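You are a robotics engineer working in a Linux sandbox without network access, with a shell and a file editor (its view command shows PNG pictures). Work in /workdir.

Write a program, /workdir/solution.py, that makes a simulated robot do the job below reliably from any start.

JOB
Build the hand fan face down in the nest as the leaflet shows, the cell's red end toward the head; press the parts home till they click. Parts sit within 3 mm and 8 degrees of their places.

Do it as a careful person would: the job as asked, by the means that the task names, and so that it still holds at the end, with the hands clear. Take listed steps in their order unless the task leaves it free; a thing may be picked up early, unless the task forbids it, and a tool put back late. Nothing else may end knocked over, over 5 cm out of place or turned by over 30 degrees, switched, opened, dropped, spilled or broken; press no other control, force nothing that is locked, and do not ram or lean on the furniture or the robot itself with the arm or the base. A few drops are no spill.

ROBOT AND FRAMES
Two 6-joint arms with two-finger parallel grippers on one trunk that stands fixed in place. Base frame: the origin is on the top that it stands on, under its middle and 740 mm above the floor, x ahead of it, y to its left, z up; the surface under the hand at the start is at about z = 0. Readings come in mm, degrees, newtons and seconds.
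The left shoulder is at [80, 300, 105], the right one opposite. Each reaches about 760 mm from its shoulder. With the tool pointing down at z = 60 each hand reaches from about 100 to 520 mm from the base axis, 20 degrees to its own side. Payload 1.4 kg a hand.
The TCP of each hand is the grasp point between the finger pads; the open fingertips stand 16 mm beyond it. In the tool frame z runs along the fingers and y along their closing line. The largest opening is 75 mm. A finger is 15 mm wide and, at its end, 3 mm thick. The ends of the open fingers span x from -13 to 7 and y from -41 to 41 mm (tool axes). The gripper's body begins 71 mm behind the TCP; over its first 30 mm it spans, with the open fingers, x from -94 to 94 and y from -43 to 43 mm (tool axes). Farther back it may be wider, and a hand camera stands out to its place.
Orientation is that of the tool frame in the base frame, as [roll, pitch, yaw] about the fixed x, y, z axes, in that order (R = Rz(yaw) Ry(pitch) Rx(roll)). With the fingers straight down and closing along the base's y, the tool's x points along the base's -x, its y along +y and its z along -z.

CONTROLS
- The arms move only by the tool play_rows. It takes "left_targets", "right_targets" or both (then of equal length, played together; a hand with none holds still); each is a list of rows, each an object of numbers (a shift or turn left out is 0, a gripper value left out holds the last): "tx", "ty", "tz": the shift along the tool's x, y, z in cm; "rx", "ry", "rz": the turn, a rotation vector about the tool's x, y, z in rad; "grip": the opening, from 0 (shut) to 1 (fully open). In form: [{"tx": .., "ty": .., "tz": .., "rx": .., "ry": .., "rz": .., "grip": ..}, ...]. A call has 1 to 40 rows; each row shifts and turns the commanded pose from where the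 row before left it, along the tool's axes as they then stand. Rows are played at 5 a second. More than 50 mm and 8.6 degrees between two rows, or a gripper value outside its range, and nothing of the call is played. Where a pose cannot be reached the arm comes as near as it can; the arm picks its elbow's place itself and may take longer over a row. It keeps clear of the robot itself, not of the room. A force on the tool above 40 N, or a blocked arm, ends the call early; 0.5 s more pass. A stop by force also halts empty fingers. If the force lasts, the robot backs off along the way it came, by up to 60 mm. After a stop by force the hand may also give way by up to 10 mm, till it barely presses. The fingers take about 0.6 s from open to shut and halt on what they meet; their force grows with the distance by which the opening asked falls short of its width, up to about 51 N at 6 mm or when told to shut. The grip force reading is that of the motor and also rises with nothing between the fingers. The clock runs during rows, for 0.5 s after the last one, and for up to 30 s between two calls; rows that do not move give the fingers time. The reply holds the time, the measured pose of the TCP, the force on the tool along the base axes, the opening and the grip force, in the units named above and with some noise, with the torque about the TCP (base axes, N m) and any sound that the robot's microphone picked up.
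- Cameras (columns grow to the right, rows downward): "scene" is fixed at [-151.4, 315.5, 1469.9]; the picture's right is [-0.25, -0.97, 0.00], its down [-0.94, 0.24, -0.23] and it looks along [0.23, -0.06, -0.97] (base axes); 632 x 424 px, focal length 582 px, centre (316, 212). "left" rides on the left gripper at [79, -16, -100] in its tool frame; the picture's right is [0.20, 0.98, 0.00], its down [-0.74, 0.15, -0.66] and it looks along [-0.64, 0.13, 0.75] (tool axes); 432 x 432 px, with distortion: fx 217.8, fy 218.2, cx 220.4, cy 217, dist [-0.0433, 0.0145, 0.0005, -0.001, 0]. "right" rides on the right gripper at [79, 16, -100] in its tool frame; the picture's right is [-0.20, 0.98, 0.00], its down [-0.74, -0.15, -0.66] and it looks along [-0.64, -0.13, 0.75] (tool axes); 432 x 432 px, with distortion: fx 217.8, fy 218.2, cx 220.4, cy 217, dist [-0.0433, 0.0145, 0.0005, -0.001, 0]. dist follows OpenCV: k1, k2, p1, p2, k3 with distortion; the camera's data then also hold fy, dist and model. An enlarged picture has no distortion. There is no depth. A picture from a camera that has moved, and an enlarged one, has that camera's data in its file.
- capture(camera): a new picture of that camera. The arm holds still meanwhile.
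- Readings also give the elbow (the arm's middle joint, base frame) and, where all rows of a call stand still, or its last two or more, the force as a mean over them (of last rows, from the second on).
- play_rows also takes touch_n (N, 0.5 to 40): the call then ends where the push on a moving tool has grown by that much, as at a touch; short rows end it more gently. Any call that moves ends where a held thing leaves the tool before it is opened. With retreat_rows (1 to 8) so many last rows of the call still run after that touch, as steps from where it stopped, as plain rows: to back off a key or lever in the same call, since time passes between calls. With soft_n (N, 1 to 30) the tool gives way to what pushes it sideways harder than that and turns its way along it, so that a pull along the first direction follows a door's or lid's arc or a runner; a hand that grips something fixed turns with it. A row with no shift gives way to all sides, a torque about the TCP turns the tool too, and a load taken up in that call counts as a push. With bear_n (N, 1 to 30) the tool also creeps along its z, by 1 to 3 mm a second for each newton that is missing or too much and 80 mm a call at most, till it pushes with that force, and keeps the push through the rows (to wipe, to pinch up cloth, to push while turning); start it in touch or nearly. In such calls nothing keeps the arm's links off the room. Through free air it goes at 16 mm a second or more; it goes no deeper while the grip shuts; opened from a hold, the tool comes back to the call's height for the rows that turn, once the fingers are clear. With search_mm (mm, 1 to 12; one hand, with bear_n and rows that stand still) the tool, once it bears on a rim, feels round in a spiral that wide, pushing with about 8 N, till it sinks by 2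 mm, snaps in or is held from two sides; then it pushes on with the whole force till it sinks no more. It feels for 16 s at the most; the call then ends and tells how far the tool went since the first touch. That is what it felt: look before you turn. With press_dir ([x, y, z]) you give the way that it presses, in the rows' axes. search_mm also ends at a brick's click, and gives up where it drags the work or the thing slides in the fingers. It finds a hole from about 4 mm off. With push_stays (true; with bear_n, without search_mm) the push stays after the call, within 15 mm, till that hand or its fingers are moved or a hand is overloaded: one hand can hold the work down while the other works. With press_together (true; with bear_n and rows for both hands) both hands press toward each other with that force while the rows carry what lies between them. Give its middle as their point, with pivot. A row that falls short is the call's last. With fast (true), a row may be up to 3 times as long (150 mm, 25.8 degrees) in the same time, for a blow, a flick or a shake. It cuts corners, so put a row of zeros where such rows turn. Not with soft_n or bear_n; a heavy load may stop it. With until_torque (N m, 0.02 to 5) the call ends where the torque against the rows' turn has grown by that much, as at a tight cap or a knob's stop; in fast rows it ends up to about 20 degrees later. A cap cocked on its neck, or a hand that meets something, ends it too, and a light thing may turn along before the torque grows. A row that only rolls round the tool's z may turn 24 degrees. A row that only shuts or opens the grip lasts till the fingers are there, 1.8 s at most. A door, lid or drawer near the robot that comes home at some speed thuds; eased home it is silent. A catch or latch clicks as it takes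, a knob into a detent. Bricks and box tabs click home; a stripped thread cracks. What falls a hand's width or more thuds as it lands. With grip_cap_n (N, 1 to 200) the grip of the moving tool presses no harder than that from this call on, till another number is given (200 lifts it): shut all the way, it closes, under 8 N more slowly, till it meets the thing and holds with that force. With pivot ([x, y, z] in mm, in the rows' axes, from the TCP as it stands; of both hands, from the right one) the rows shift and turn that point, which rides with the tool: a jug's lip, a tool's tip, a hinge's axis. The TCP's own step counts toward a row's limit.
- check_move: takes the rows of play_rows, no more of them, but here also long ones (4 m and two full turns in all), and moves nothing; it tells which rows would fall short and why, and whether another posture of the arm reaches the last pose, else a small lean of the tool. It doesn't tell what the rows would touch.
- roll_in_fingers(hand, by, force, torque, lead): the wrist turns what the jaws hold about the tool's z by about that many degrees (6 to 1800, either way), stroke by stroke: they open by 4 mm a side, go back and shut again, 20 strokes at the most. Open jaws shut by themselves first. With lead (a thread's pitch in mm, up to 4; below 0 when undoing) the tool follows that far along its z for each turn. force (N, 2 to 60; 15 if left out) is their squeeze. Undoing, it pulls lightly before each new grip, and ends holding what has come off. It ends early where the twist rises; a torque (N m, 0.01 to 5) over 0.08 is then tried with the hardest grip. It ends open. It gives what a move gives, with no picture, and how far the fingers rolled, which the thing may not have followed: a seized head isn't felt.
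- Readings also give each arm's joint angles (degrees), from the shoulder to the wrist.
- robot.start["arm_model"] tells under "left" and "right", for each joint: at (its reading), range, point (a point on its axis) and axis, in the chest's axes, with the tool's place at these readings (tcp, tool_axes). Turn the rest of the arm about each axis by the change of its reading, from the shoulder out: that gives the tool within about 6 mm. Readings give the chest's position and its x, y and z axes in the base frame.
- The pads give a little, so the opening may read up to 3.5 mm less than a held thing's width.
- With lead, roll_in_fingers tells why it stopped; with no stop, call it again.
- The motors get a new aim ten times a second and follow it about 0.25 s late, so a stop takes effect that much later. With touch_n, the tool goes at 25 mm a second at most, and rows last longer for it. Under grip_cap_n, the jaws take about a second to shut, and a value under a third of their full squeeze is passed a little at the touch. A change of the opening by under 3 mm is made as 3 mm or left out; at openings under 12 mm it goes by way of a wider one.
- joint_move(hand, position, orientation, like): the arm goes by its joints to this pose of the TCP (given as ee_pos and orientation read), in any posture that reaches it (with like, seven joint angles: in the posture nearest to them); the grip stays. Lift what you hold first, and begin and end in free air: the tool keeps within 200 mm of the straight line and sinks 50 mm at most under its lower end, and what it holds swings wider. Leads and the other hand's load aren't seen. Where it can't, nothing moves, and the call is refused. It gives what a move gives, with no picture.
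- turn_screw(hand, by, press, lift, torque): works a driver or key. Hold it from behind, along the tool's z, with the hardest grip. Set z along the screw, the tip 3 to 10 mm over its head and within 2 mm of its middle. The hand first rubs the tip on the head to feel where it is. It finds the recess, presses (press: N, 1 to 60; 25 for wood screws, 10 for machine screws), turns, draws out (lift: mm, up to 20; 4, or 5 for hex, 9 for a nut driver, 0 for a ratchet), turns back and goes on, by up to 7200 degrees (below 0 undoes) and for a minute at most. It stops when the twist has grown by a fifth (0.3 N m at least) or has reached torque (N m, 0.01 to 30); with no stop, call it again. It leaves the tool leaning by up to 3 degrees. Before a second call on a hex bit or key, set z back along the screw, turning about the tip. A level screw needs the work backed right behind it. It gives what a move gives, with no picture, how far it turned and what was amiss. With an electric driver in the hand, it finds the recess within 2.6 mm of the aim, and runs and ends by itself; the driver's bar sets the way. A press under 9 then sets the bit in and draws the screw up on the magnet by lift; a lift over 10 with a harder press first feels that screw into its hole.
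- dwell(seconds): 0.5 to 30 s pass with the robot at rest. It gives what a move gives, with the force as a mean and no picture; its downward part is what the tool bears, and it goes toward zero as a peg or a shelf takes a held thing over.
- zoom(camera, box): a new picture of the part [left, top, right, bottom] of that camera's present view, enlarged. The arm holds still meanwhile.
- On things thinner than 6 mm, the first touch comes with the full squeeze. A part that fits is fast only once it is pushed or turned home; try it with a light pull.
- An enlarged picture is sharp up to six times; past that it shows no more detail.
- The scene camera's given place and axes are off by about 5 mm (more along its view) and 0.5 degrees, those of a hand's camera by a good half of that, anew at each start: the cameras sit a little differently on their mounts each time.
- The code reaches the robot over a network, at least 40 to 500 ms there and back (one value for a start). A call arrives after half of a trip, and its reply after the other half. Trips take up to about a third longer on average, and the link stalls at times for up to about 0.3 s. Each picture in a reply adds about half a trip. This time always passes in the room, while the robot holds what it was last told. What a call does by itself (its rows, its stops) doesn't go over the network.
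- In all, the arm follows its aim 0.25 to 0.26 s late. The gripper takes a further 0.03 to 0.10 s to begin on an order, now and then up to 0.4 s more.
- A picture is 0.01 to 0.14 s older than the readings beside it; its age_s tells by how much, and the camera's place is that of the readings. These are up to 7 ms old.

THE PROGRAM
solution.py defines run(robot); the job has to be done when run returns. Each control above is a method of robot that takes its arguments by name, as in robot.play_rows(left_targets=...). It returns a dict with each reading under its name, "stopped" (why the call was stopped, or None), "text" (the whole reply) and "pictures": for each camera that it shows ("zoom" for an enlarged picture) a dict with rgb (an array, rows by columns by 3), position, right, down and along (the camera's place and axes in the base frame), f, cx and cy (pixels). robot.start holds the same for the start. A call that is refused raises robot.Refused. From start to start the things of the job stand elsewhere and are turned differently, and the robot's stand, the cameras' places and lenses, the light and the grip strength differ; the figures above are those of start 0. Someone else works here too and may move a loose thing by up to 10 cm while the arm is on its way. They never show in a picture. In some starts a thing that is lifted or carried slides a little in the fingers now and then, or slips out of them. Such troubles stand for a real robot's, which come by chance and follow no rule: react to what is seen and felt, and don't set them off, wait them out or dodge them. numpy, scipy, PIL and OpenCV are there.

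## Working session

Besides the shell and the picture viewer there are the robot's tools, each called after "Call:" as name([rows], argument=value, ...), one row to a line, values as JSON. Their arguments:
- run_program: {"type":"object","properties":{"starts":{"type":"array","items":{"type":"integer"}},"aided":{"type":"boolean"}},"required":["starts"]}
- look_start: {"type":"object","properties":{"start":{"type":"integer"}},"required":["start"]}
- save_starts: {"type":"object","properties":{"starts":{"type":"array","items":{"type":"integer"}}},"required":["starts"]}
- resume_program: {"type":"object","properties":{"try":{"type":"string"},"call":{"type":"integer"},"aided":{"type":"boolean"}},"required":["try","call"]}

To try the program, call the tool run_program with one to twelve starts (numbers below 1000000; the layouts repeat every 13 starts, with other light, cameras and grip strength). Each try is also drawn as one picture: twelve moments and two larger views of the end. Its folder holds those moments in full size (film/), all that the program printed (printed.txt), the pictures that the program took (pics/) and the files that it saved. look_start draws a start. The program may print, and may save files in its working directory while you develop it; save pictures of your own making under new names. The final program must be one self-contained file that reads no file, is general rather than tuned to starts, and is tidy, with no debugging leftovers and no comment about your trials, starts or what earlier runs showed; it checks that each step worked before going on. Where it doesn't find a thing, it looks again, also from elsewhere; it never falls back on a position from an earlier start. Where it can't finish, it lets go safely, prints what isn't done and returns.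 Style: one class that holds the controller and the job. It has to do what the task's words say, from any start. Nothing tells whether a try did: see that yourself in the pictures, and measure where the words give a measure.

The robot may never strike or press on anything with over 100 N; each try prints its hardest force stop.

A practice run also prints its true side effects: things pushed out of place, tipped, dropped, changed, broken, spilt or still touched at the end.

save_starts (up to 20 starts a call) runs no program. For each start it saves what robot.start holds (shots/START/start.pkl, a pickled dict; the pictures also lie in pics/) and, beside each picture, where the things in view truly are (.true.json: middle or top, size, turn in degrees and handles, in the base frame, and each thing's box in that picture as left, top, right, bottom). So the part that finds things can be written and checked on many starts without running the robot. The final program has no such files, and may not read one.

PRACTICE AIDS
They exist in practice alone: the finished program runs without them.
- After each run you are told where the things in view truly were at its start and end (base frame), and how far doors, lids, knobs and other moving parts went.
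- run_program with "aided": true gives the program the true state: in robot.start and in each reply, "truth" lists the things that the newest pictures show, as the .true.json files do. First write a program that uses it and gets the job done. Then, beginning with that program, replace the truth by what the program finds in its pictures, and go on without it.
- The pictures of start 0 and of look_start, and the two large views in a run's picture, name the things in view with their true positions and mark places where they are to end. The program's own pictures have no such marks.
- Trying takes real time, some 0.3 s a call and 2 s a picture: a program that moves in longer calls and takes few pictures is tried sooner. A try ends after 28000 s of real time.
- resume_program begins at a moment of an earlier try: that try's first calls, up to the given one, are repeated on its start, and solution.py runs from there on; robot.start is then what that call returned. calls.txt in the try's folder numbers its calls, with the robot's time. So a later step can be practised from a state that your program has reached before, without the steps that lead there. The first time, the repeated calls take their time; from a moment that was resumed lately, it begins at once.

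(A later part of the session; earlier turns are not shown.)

View /workdir/tmp/a.png

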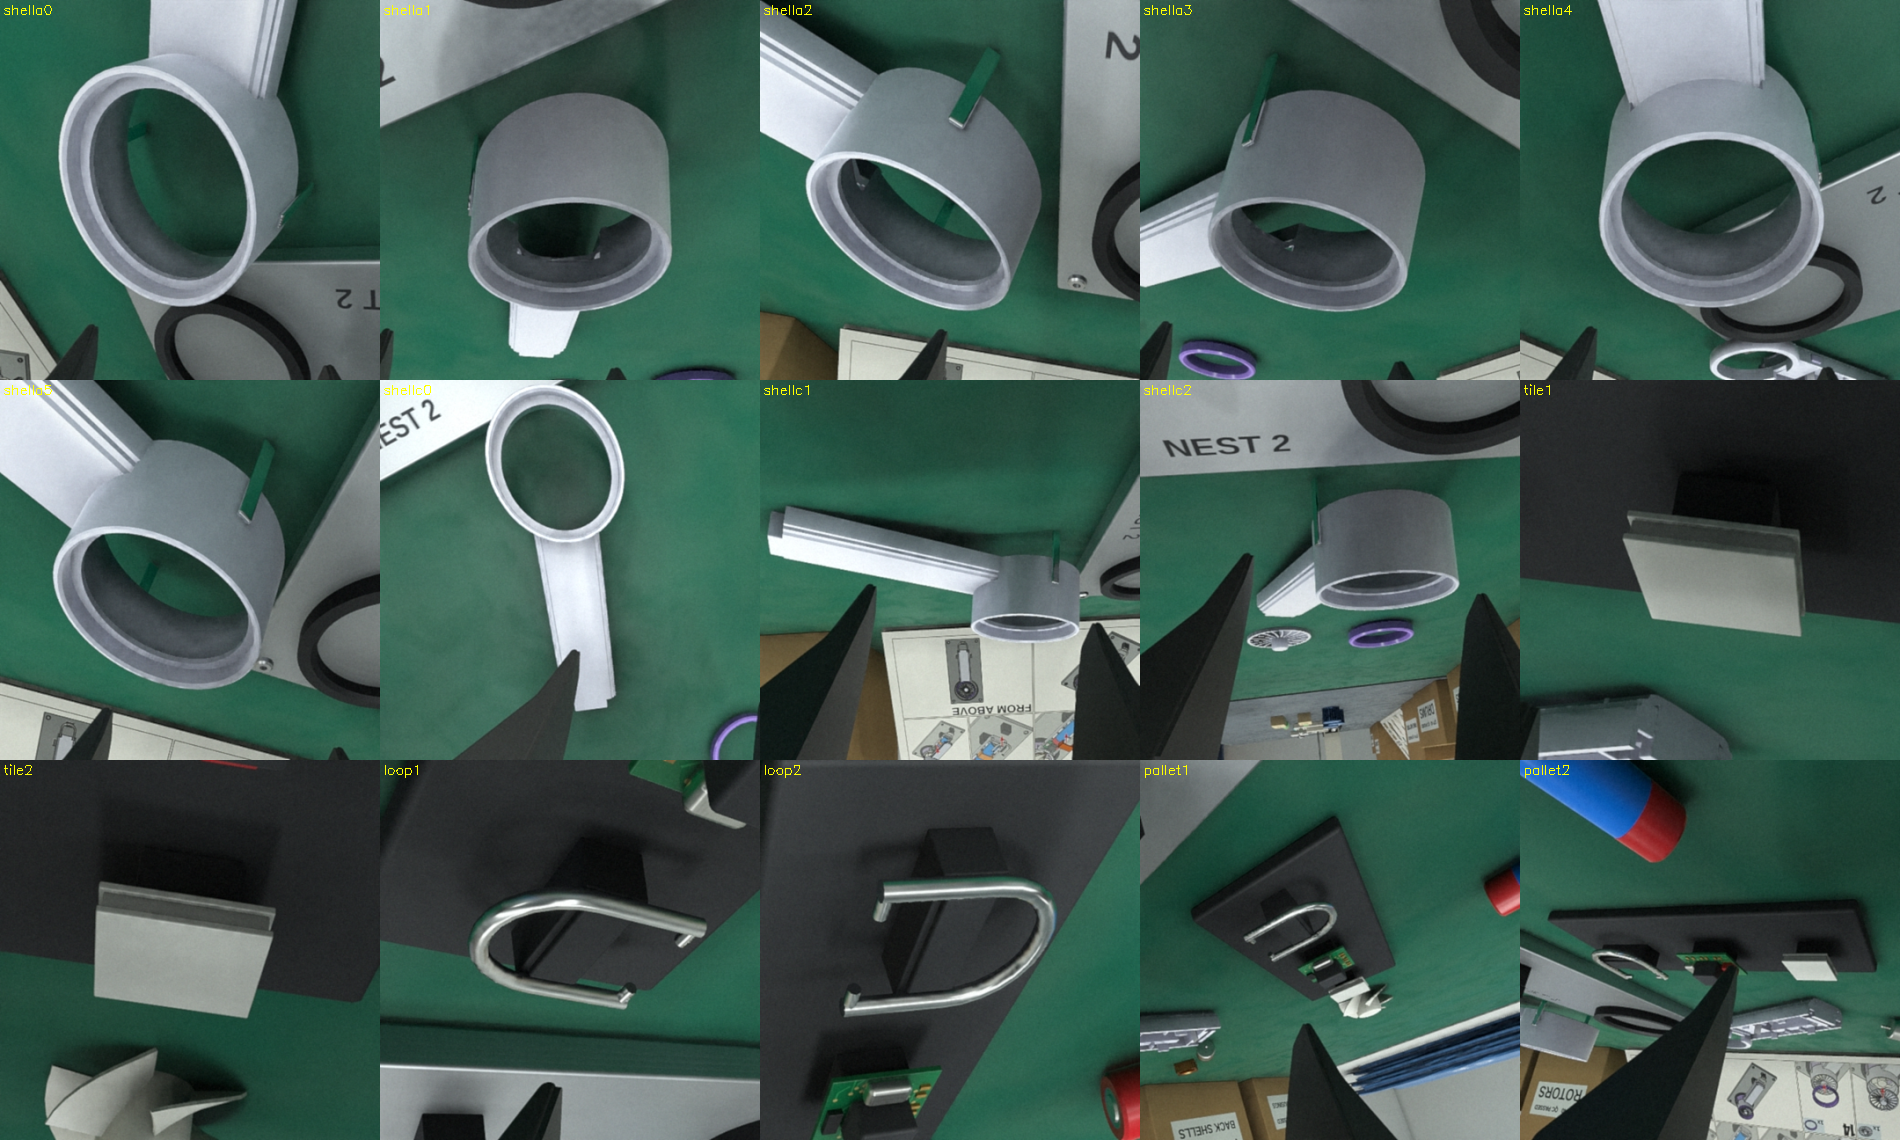

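```bash
cd /workdir; ls; wc -l src/* dev/*.py
```

```text
__pycache__
dev
mk
pics
runs
shots
solution.py
src
start0
tmp
  134 src/a_geo.py
  202 src/b_vis.py
   27 src/c_models.py
  119 src/d_arm.py
  303 src/e_job.py
   10 dev/devlib.py
  105 dev/geo.py
   95 dev/lib0.py
  101 dev/m.py
   35 dev/t1.py
   69 dev/t2.py
   23 dev/t3.py
   68 dev/t4.py
   64 dev/tools.py
  177 dev/vis.py
 1532 total
```

```bash
cd /workdir; cat src/a_geo.py src/b_vis.py src/c_models.py
```

```text
"""Builds the hand fan in its nest, part by part as the leaflet shows.

Lengths are in mm and angles in degrees. Every part has an edge model in its own frame (origin under its
middle, +y toward the fan's head). Laying these models on the camera pictures gives the parts' poses, the
errors of the arms' readings and the pose of whatever is in the fingers.
"""
from types import SimpleNamespace

import cv2
import numpy as np
from scipy import ndimage
from scipy.optimize import least_squares
from scipy.spatial import cKDTree
from scipy.spatial.transform import Rotation

# ---------------------------------------------------------------- poses


def pose(p=(0, 0, 0), R=None):
    T = np.eye(4)
    T[:3, 3] = p
    if R is not None:
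        T[:3, :3] = R
    return T


def rot(axes, degrees):
    return Rotation.from_euler(axes, degrees, degrees=True).as_matrix()


def spin(axis, degrees):
    return pose(R=rot(axis, degrees))


def inv(T):
    return pose(-T[:3, :3].T @ T[:3, 3], T[:3, :3].T)


def apply(T, points):
    return np.asarray(points, float) @ T[:3, :3].T + T[:3, 3]


def rotvec(R):
    return Rotation.from_matrix(R[:3, :3]).as_rotvec()


def turn(vector):
    return cv2.Rodrigues(np.asarray(vector, float))[0]


def unit(v):
    return v / (np.linalg.norm(v, axis=-1, keepdims=True) + 1e-12)


def heading(T):
    return np.degrees(np.arctan2(T[1, 0] - T[0, 1], T[0, 0] + T[1, 1]))


def wrap(angle, period=360):
    return (angle + period / 2) % period - period / 2


def offset(A, B):
    """Shift (mm) and turn (radians) that bring pose A to pose B, in base axes."""
    return np.r_[B[:3, 3] - A[:3, 3], rotvec(B[:3, :3] @ A[:3, :3].T)]


def nudged(T, step):
    return pose(T[:3, 3] + step[:3], turn(step[3:]) @ T[:3, :3])


def raised(T, height):
    return pose([0, 0, height]) @ T


# ---------------------------------------------------------------- meshes


def loft(rings, closed=False):
    """Mesh through a row of equally long point rings, joined up or capped at both ends."""
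    rings = np.asarray(rings, float)
    n, m = rings.shape[:2]
    faces = []
    for i in range(n if closed else n - 1):
        for j in range(m):
            a, b, c, d = i * m + j, i * m + (j + 1) % m, (i + 1) % n * m + (j + 1) % m, (i + 1) % n * m + j
            faces += [(a, b, c), (a, c, d)]
    if not closed:
        for j in range(1, m - 1):
            faces += [(0, j + 1, j), ((n - 1) * m, (n - 1) * m + j, (n - 1) * m + j + 1)]
    V, F = rings.reshape(-1, 3), np.array(faces)
    return V, F if np.linalg.det(V[F]).sum() > 0 else F[:, ::-1]


def lathe(profile, first=0, last=360, at=(0, 0), sides=48):
    """An (r, z) outline turned about z."""
    r, z = np.array(profile, float).T
    whole = last - first == 360
    angles = np.radians(np.linspace(first, last, sides + 1)[:sides + 1 - whole])
    return loft([np.c_[at[0] + r * np.cos(a), at[1] + r * np.sin(a), z] for a in angles], whole)


def tube(inner, outer, low, high, **kw):
    return lathe([(inner, low), (outer, low), (outer, high), (inner, high)], **kw)


def disc(radius, low, high, at=(0, 0), sides=32):
    a = np.arange(sides) * 2 * np.pi / sides
    return prism(np.c_[at[0] + radius * np.cos(a), at[1] + radius * np.sin(a)], low, high)


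def prism(outline, low, high, axes=(0, 1, 2)):
    """An outline drawn out along the third of the given axes."""
    return loft([np.c_[outline, np.full(len(outline), h)][:, np.argsort(axes)] for h in (low, high)])


def box(x0, x1, y0, y1, z0, z1):
    return prism([(x0, y0), (x1, y0), (x1, y1), (x0, y1)], z0, z1)


def wire(path, radius):
    """A round wire along a level path."""
    path = np.array(path, float)
    side = np.cross(unit(np.gradient(path, axis=0)), [0, 0, 1])
    a = np.arange(20)[:, None] * np.pi / 10
    return loft([p + radius * (np.cos(a) * s + np.sin(a) * [0, 0, 1]) for p, s in zip(path, side)])


def moved(mesh, T):
    return apply(T, mesh[0]), mesh[1]


def mirrored(mesh):
    return [mesh, (mesh[0] * [-1, 1, 1], mesh[1][:, ::-1])]


def solid(meshes, plain=()):
    """Meshes joined into one shape, with the edges that a camera can see; those of plain meshes are left out."""
    marked, meshes = len(meshes), [*meshes, *plain]
    starts = np.cumsum([0] + [len(V) for V, _ in meshes])
    V = np.vstack([V for V, _ in meshes])
    F = np.vstack([F + s for (_, F), s in zip(meshes, starts)])
    a, b, c = V[F].transpose(1, 0, 2)
    normal = unit(np.cross(b - a, c - a))
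    sides = np.sort(F[:, [0, 1, 1, 2, 2, 0]].reshape(-1, 2), axis=1)
    order = np.lexsort(sides.T)
    edges, beside = sides[order[::2]], order.reshape(-1, 2) // 3
    bend = np.abs((normal[beside[:, 0]] * normal[beside[:, 1]]).sum(1))
    keep = (bend < 0.99995) & (edges[:, 0] < starts[marked])
    return SimpleNamespace(V=V, F=F, normal=normal, edges=edges[keep], beside=beside[keep], sharp=bend[keep] < 0.93)


def facing(shape, eye):
    return ((eye - shape.V[shape.F[:, 0]]) * shape.normal).sum(1) > 0


def hides(shape, eye, points):
    """Which of the points lie behind the shape as seen from the eye."""
    a, b, c = (shape.V[shape.F[facing(shape, eye)]] - eye).transpose(1, 0, 2)
    volume = (a * np.cross(b, c)).sum(1)[:, None]
    rays = (points - eye).astype(np.float32)
    u, v, w = (rays @ (np.cross(p, q) / volume).T.astype(np.float32) for p, q in ((b, c), (c, a), (a, b)))
    beyond = 1 + 0.25 / np.linalg.norm(rays, axis=1, keepdims=True)
    return ((np.minimum(np.minimum(u, v), w) > 0) & (u + v + w > beyond)).any(1)


def outline(shape, eye, count):
    """Evenly spread points on the visible edges, as edge numbers and shares of their length."""
    front = facing(shape, eye)[shape.beside]
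    seen = np.flatnonzero((front[:, 0] != front[:, 1]) | (shape.sharp & front[:, 0]))
    a, b = shape.V[shape.edges[seen]].transpose(1, 0, 2)
    length = np.linalg.norm(np.cross(b - a, unit(a - eye)), axis=1) + 1e-6
    ends = np.cumsum(length)
    marks = (np.arange(count) + 0.5) * ends[-1] / count
    k = np.searchsorted(ends, marks)
    edge, share = seen[k], 1 - (ends[k] - marks) / length[k]
    free = ~hides(shape, eye, on_edges(shape, edge, share)[0])
    return edge[free], share[free]


def on_edges(shape, edge, share):
    a, b = shape.V[shape.edges[edge]].transpose(1, 0, 2)
    return a + share[:, None] * (b - a), unit(b - a)


# ---------------------------------------------------------------- pictures


def camera_pose(picture):
    axes = np.c_[picture["right"], picture["down"], picture["along"]]
    return pose(picture["position"], Rotation.from_matrix(axes).as_matrix())


def as_view(picture, T):
    """A picture without distortion, taken from the camera pose T."""
    rgb = picture["rgb"]
    return SimpleNamespace(T=T, rgb=rgb, f=picture["f"], c=np.array([picture["cx"], picture["cy"]]) - 0.5,
                           size=np.array(rgb.shape[1::-1]), screens=[], responses={},
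                           smooth=cv2.GaussianBlur(rgb.astype(np.float32), (0, 0), 0.7))


def project(view, points):
    X = apply(inv(view.T), points)
    return view.c + view.f * X[..., :2] / np.maximum(X[..., 2:], 1)


def inside(view, uv, margin=3):
    return ((uv > margin) & (uv < view.size - 1 - margin)).all(-1)


def ground(view, uv, height=0):
    """Where the rays through these pixels meet a level plane."""
    rays = np.insert((np.asarray(uv) - view.c) / view.f, 2, 1, axis=-1) @ view.T[:3, :3].T
    return view.T[:3, 3] + rays * (height - view.T[2, 3]) / np.minimum(rays[..., 2:], -1e-3)


def sample(image, uv):
    uv = np.float32(uv)
    return cv2.remap(image, uv[..., 0], uv[..., 1], cv2.INTER_LINEAR, borderMode=cv2.BORDER_REPLICATE)


def pixels_per_mm(view, point):
    return view.f / max(apply(inv(view.T), point)[2], 1)


def unscreened(view, X, screens=()):
    """Which points are in the picture and behind none of the (shape, pose) screens."""
    keep = inside(view, project(view, X))
    for screen, S in [*view.screens, *screens]:
        keep[keep] = ~hides(screen, apply(inv(S), view.T[:3, 3]), apply(inv(S), X[keep]))
    return keep


def visible(view, shape, T, screens, count):
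    edge, share = outline(shape, apply(inv(T), view.T[:3, 3]), count)
    keep = unscreened(view, apply(T, on_edges(shape, edge, share)[0]), screens)
    return edge[keep], share[keep]


def lines(view, X, along):
    """Pixels of edge points and the normals of the edges there."""
    uv = project(view, X)
    t = unit(project(view, X + 0.1 * along) - uv)
    return uv, np.stack([-t[..., 1], t[..., 0]], -1)


def match(view, uv, normal, spread):
    """Offset along the normal to the likeliest colour step for each edge point, and how much it counts."""
    reach = int(2.5 * spread) + 4
    s = np.arange(-reach, reach + 1)
    line = uv[:, None] + s[:, None] * normal[:, None]
    side = normal[:, None, ::-1] * [1.5, -1.5]
    colour = sum(sample(view.smooth, line + k * side) for k in (-1, 0, 1)) / 3
    g = np.linalg.norm(colour[:, 2:] - colour[:, :-2], axis=2) / 2
    a, b, c = g[:, :-2], g[:, 1:-1], g[:, 2:]
    at = s[2:-2] + np.clip(0.5 * (a - c) / np.minimum(a - 2 * b + c, -1e-6), -0.5, 0.5)
    weight = ((b > a) & (b >= c) & (b > 2)) * b / (b + 8) * np.exp(-0.5 * (at / spread) ** 2)
    best = np.arange(len(uv)), weight.argmax(1)
    return at[best], weight[best]


def slopes(view, X, normal, centre):
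    """How far edge points move along their normals (pixels) for a shift and a turn about the centre."""
    Y = apply(inv(view.T), X)
    g = np.c_[normal, -(normal * Y[:, :2]).sum(1) / Y[:, 2]] * view.f / Y[:, 2:] @ view.T[:3, :3].T
    return np.c_[g, np.cross(X - centre, g)]


def responses(view, shrink):
    """For eight directions, how clearly an edge of that direction passes each pixel of a smaller copy."""
    if shrink not in view.responses:
        small = cv2.resize(view.smooth, None, fx=1 / shrink, fy=1 / shrink, interpolation=cv2.INTER_AREA)
        gx, gy = (cv2.Sobel(small, cv2.CV_32F, *d, scale=1 / 8) for d in ((1, 0), (0, 1)))
        g = [np.linalg.norm(gx * np.float32(np.cos(a)) + gy * np.float32(np.sin(a)), axis=2)
             for a in np.arange(8) * np.pi / 8]
        view.responses[shrink] = [cv2.GaussianBlur((g[k] - g[k - 4]).clip(0) / (g[k] + 6), (0, 0), 0.8)
                                  for k in range(8)]
    return view.responses[shrink]


def search(view, shape, poses, radius, cell, screens=(), keep=4):
    """The best fitting few of the poses, each shifted level by up to the radius."""
    scale = pixels_per_mm(view, poses[0][:3, 3])
    shrink = max(1, round(cell * scale))
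    n = int(min(radius * scale / shrink + 1, 150))
    maps = [cv2.copyMakeBorder(m, n, n, n, n, cv2.BORDER_CONSTANT, value=float(m.mean()))
            for m in responses(view, shrink)]
    found = []
    for T in poses:
        X, along = on_edges(shape, *visible(view, shape, T, screens, 350))
        if len(X) < 15:
            continue
        X = apply(T, X)
        uv, normal = lines(view, X, along @ T[:3, :3].T)
        kinds = np.round(np.arctan2(normal[:, 1], normal[:, 0]) * 8 / np.pi).astype(int) % 8
        cells = np.clip((uv + 0.5) / shrink, 0, np.array(maps[0].shape[::-1]) - 2 * n - 1).astype(int)
        score = sum(maps[k][v:v + 2 * n + 1, u:u + 2 * n + 1] for k, (u, v) in zip(kinds, cells)) / (len(X) + 10)
        middle = X.mean(0)
        for _ in range(2):
            _, best, _, at = cv2.minMaxLoc(score)
            cv2.circle(score, at, 3, 0, -1)
            shift = ground(view, project(view, middle) + (np.array(at) - n) * shrink, middle[2]) - middle
            found.append((best, pose(shift) @ T))
    return [T for _, T in sorted(found, key=lambda f: -f[0])[:keep]]


def spread_of(sigma):
    """Covariance for deviations given in mm and degrees."""
    return np.diag(np.r_[sigma[:3], np.radians(sigma[3:])] ** 2)


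def fit(sights, T, sigma, screens=(), spreads=(6, 4, 2.5, 1.5, 1.2), expected=None, count=900):
    """Pose that lays each (view, shape) pair's edges on its picture, held to the expected pose by sigma.

    Gives the pose, the share of the edges that were met, and the covariance."""
    expected = T if expected is None else expected
    firm = np.linalg.inv(spread_of(sigma) if np.ndim(sigma) == 1 else sigma)
    for spread in spreads:
        marks = [(view, *on_edges(shape, *visible(view, shape, T, screens, count))) for view, shape in sights]
        marks = [m for m in marks if len(m[1]) > 5]
        if not marks:
            return T, 0.0, np.linalg.inv(firm)
        for _ in range(3):
            H, b, met = firm.copy(), firm @ offset(T, expected), []
            for view, X, along in marks:
                X = apply(T, X)
                uv, normal = lines(view, X, along @ T[:3, :3].T)
                away, weight = match(view, uv, normal, spread)
                J = slopes(view, X, normal, T[:3, 3])
                met.append(weight)
                weight = weight / (spread ** 2 + 2 * away ** 2)
                H += J.T @ (J * weight[:, None])
                b += J.T @ (away * weight)
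            T = nudged(T, np.linalg.solve(H, b))
    met = np.concatenate(met)
    return T, met.sum() / (len(met) + 10), np.linalg.inv(H)


# ---------------------------------------------------------------- models


def nest():
    plate = loft([[(-49.35 + e, -164.4 + e, z), (49.35 - e, -164.4 + e, z), (49.35 - e, 44.15 - e, z),
                   (-49.35 + e, 44.15 - e, z)] for e, z in ((0, 8.9), (0, 9.3), (0.7, 10))])
    cheek = prism([(17.5, 22.9), (23.9, 22.9), (23.9, 30.7), (19.5, 33.1), (17.5, 30.4)], -118, -104.2, (0, 2, 1))
    return [plate, lathe([(30, 10), (37, 10), (37, 16.9), (31.8, 16.9), (30, 14.85)]),
            box(-23.9, 23.9, -118, -104.2, 10, 22.9), *mirrored(cheek), box(-7.8, 7.8, -158, -148.3, 10, 32.15),
            *[disc(4.2, 10, 12, (x, y), 12) for x in (-41.15, 41.15) for y in (-156.2, 35.7)]]


# Cross-sections of a finger: distance from its tip, back edge (tool x), inner and outer face (from the opening).
FINGER = np.array([(0, -6.3, 0, 2.5), (1, -7.2, 0, 3.05), (27, -28, 0.3, 7.6), (50, -49, 3, 17), (76, -94, 3, 27)])


def fingers(width, margin=0.0, sections=FINGER):
    m, w = margin, width / 2
    V, F = loft([[(x - m, w + a - m, z), (6.5 + m, w + a - m, z), (6.5 + m, w + b + m, z), (x - m, w + b + m, z)]
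                 for d, x, a, b in sections for z in [16 - d + m * (d == 0)]])
    return [(V, F), (V * [1, -1, 1], F[:, ::-1])]


def gripper(width, margin):
    return solid(fingers(width, margin) + [box(-94, 12, -70, 70, -95, -56)])
```

```bash
cd /workdir; cat src/d_arm.py; cat mk; cat dev/devlib.py
```

```text
# ---------------------------------------------------------------- the arms

SHOULDER = (20.0, 105.0)
LINKS = np.array([264.0, 252.25, 74.0])
ELBOW_SET = 13.76
WRIST_TO_TCP = np.array([44.0, 0.0, 166.3])
LIMITS = np.array([(-148, 148), (-88, 118), (20, 175), (-88, 88), (-88, 88), (-118, 118)], float)
FRICTION = np.array([0.21, 0.55, 0.5, 0.31, 0.41, 0.37])
BACKLASH = np.array([0.15, 0, 0, 0.05, 0.05, 0])
STIFFNESS = np.array([80, 80, 80, 10, 10, 10]) * 1000 * (np.pi / 180) ** 2
DOWN = pose(R=np.diag([-1.0, 1.0, -1.0]))


def arm_chain(stand, q):
    """Shoulder, elbow, wrist pitch joint and wrist centre of an arm on its stand, for the joint angles q."""
    pitch = np.radians([q[1], q[1] + q[2] - ELBOW_SET, q[1] + q[2] + q[3]])
    out = np.cumsum([SHOULDER[0], *LINKS * np.sin(pitch)])
    up = np.cumsum([SHOULDER[1], *LINKS * np.cos(pitch)])
    return apply(stand, np.array([out * np.cos(np.radians(q[0])), out * np.sin(np.radians(q[0])), up]).T)


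def tool_pose(stand, q):
    a = np.radians(q)
    R = stand[:3, :3] @ turn([0, 0, a[0]]) @ turn([0, a[1:4].sum(), 0]) @ turn([a[4], 0, 0]) @ turn([0, 0, a[5]])
    return pose(arm_chain(stand, q)[-1] + R @ WRIST_TO_TCP, R)


def joint_angles(stand, T):
    """Joint angles for a tool pose; out of reach they leave LIMITS."""
    T = inv(stand) @ T
    x, y, z = T[:3, 3] - T[:3, :3] @ WRIST_TO_TCP
    swing = np.arctan2(y, x)
    M = turn([0, 0, -swing]) @ T[:3, :3]
    pitch = np.arctan2(M[0, 2], M[2, 2]) % (2 * np.pi)
    out, up = np.hypot(x, y) - SHOULDER[0] - LINKS[2] * np.sin(pitch), z - SHOULDER[1] - LINKS[2] * np.cos(pitch)
    a, b = LINKS[:2]
    bend = np.arccos(min(max((out ** 2 + up ** 2 - a ** 2 - b ** 2) / (2 * a * b), -1), 1))
    shoulder = np.arctan2(out, up) - np.arctan2(b * np.sin(bend), a + b * np.cos(bend))
    elbow = bend + np.radians(ELBOW_SET)
    return np.degrees([swing, shoulder, elbow, pitch - shoulder - elbow, -np.arcsin(min(max(M[1, 2], -1), 1)),
                       np.arctan2(M[1, 0], M[1, 1])])


def jacobian(stand, q, point):
    """How a point that rides with the tool moves for a degree of each joint."""
    local = apply(inv(tool_pose(stand, q)), point)
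    return np.array([apply(tool_pose(stand, q + d), local) - point for d in np.eye(6) / 100]).T * 100


def room_in_joints(q):
    return min((q - LIMITS[:, 0]).min(), (LIMITS[:, 1] - q).min())


def straight(A, B, step, turn_step=6.0):
    """Poses from A (left out) to B along a straight line."""
    d = offset(A, B)
    n = int(max(np.linalg.norm(d[:3]) / step, np.degrees(np.linalg.norm(d[3:])) / turn_step)) + 1
    return [nudged(A, d * k / n) for k in range(1, n + 1)]


def grid(xs, ys, zs):
    return np.stack(np.meshgrid(xs, ys, zs), -1).reshape(-1, 3)


def finger_points():
    """Points on one finger, with its inner face at y = 0."""
    points = []
    for d in (0, 1.5, 3, 5, 7, 9, 12, 15, 19, 23, 28, 34, 41, 50, 58, 67, 76):
        back, inner, outer = (np.interp(d, FINGER[:, 0], FINGER[:, k]) for k in (1, 2, 3))
        back = min(back, -6.3 - 0.94 * d)
        points.append(grid(np.linspace(back, 6.5, 9 + (d > 8) * 5), np.linspace(inner, outer, 3), [16 - d]))
    return np.vstack(points)


FINGER_POINTS = finger_points()
BALL = unit(np.array([p for p in grid(*[(-1, -0.4, 0.4, 1)] * 3) if np.abs(p).max() == 1]))
HAND_POINTS = np.vstack([grid(np.linspace(-94, 8, 8), np.linspace(-62, 62, 9), [-60, -95]),
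                         grid([20, 40, 58, 79, 100], [-36, -12, 12, 36], [-84, -125]),
                         *[BALL * 38 + [-44, 0, z] for z in (-125, -166)]])


def arm_points(stand, q, T):
    """Points on the hand's body, the wrist and the forearm."""
    _, elbow, pitch_joint, wrist = arm_chain(stand, q)
    outward = np.cross(pitch_joint - wrist, [np.sin(np.radians(q[0])), -np.cos(np.radians(q[0])), 0]) / LINKS[2]
    balls = [wrist + 45 * outward, pitch_joint, *[pitch_joint + (elbow - pitch_joint) * s for s in (0.25, 0.5)]]
    return np.vstack([apply(T, HAND_POINTS), *[BALL * 42 + p for p in balls]])


# ---------------------------------------------------------------- the bench as a map of heights

MAP_CORNER, MAP_SIZE = np.array([-350, -950]), (1200, 1900)
TALL = 400.0


def cells(points):
    """Map rows and columns of points."""
    index = np.clip(np.rint(points[..., :2] - MAP_CORNER).astype(int), 0, np.array(MAP_SIZE) - 1)
    return index[..., 0], index[..., 1]


def round_kernel(radius):
    return cv2.getStructuringElement(cv2.MORPH_ELLIPSE, (2 * radius + 1,) * 2)


def paint_heights(heights, shape, T):
    corners = apply(T, shape.V)[shape.F[shape.normal @ T[2, :3] > 0.02]]
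    layer = np.zeros_like(heights)
    tops = corners[..., 2].max(1)
    pixels = np.rint((corners[..., :2] - MAP_CORNER)[..., ::-1] * 8).astype(np.int32)
    for k in np.argsort(tops):
        cv2.fillConvexPoly(layer, pixels[k], float(tops[k]), cv2.LINE_8, 3)
    np.maximum(heights, layer, out=heights)


def headroom(heights, points):
    return (points[:, 2] - heights[cells(points)]).min()
#!/bin/sh
# mk [dev test file]: builds solution.py
cd /workdir && cat src/[a-y]_*.py ${1:-src/z_run.py} > solution.py && python3 -m py_compile solution.py && echo built

import json, os, pickle, time
np.set_printoptions(precision=2,suppress=True,linewidth=170)
def save(name,view,**extra):
    os.makedirs('my',exist_ok=True)
    cv2.imwrite(f'my/{name}.png',view.rgb[...,::-1])
    json.dump(dict(f=view.f,cx=view.c[0]+.5,cy=view.c[1]+.5,cam=view.T)|extra,open(f'my/{name}.json','w'),default=lambda x:x.tolist())
def start_no(): return int(os.getcwd().split('start')[-1])
def truth():
    j=json.load(open(f'/workdir/shots/{start_no()%13}/pics/000_scene.true.json'));return {t['name']:t for t in j['things']}
```

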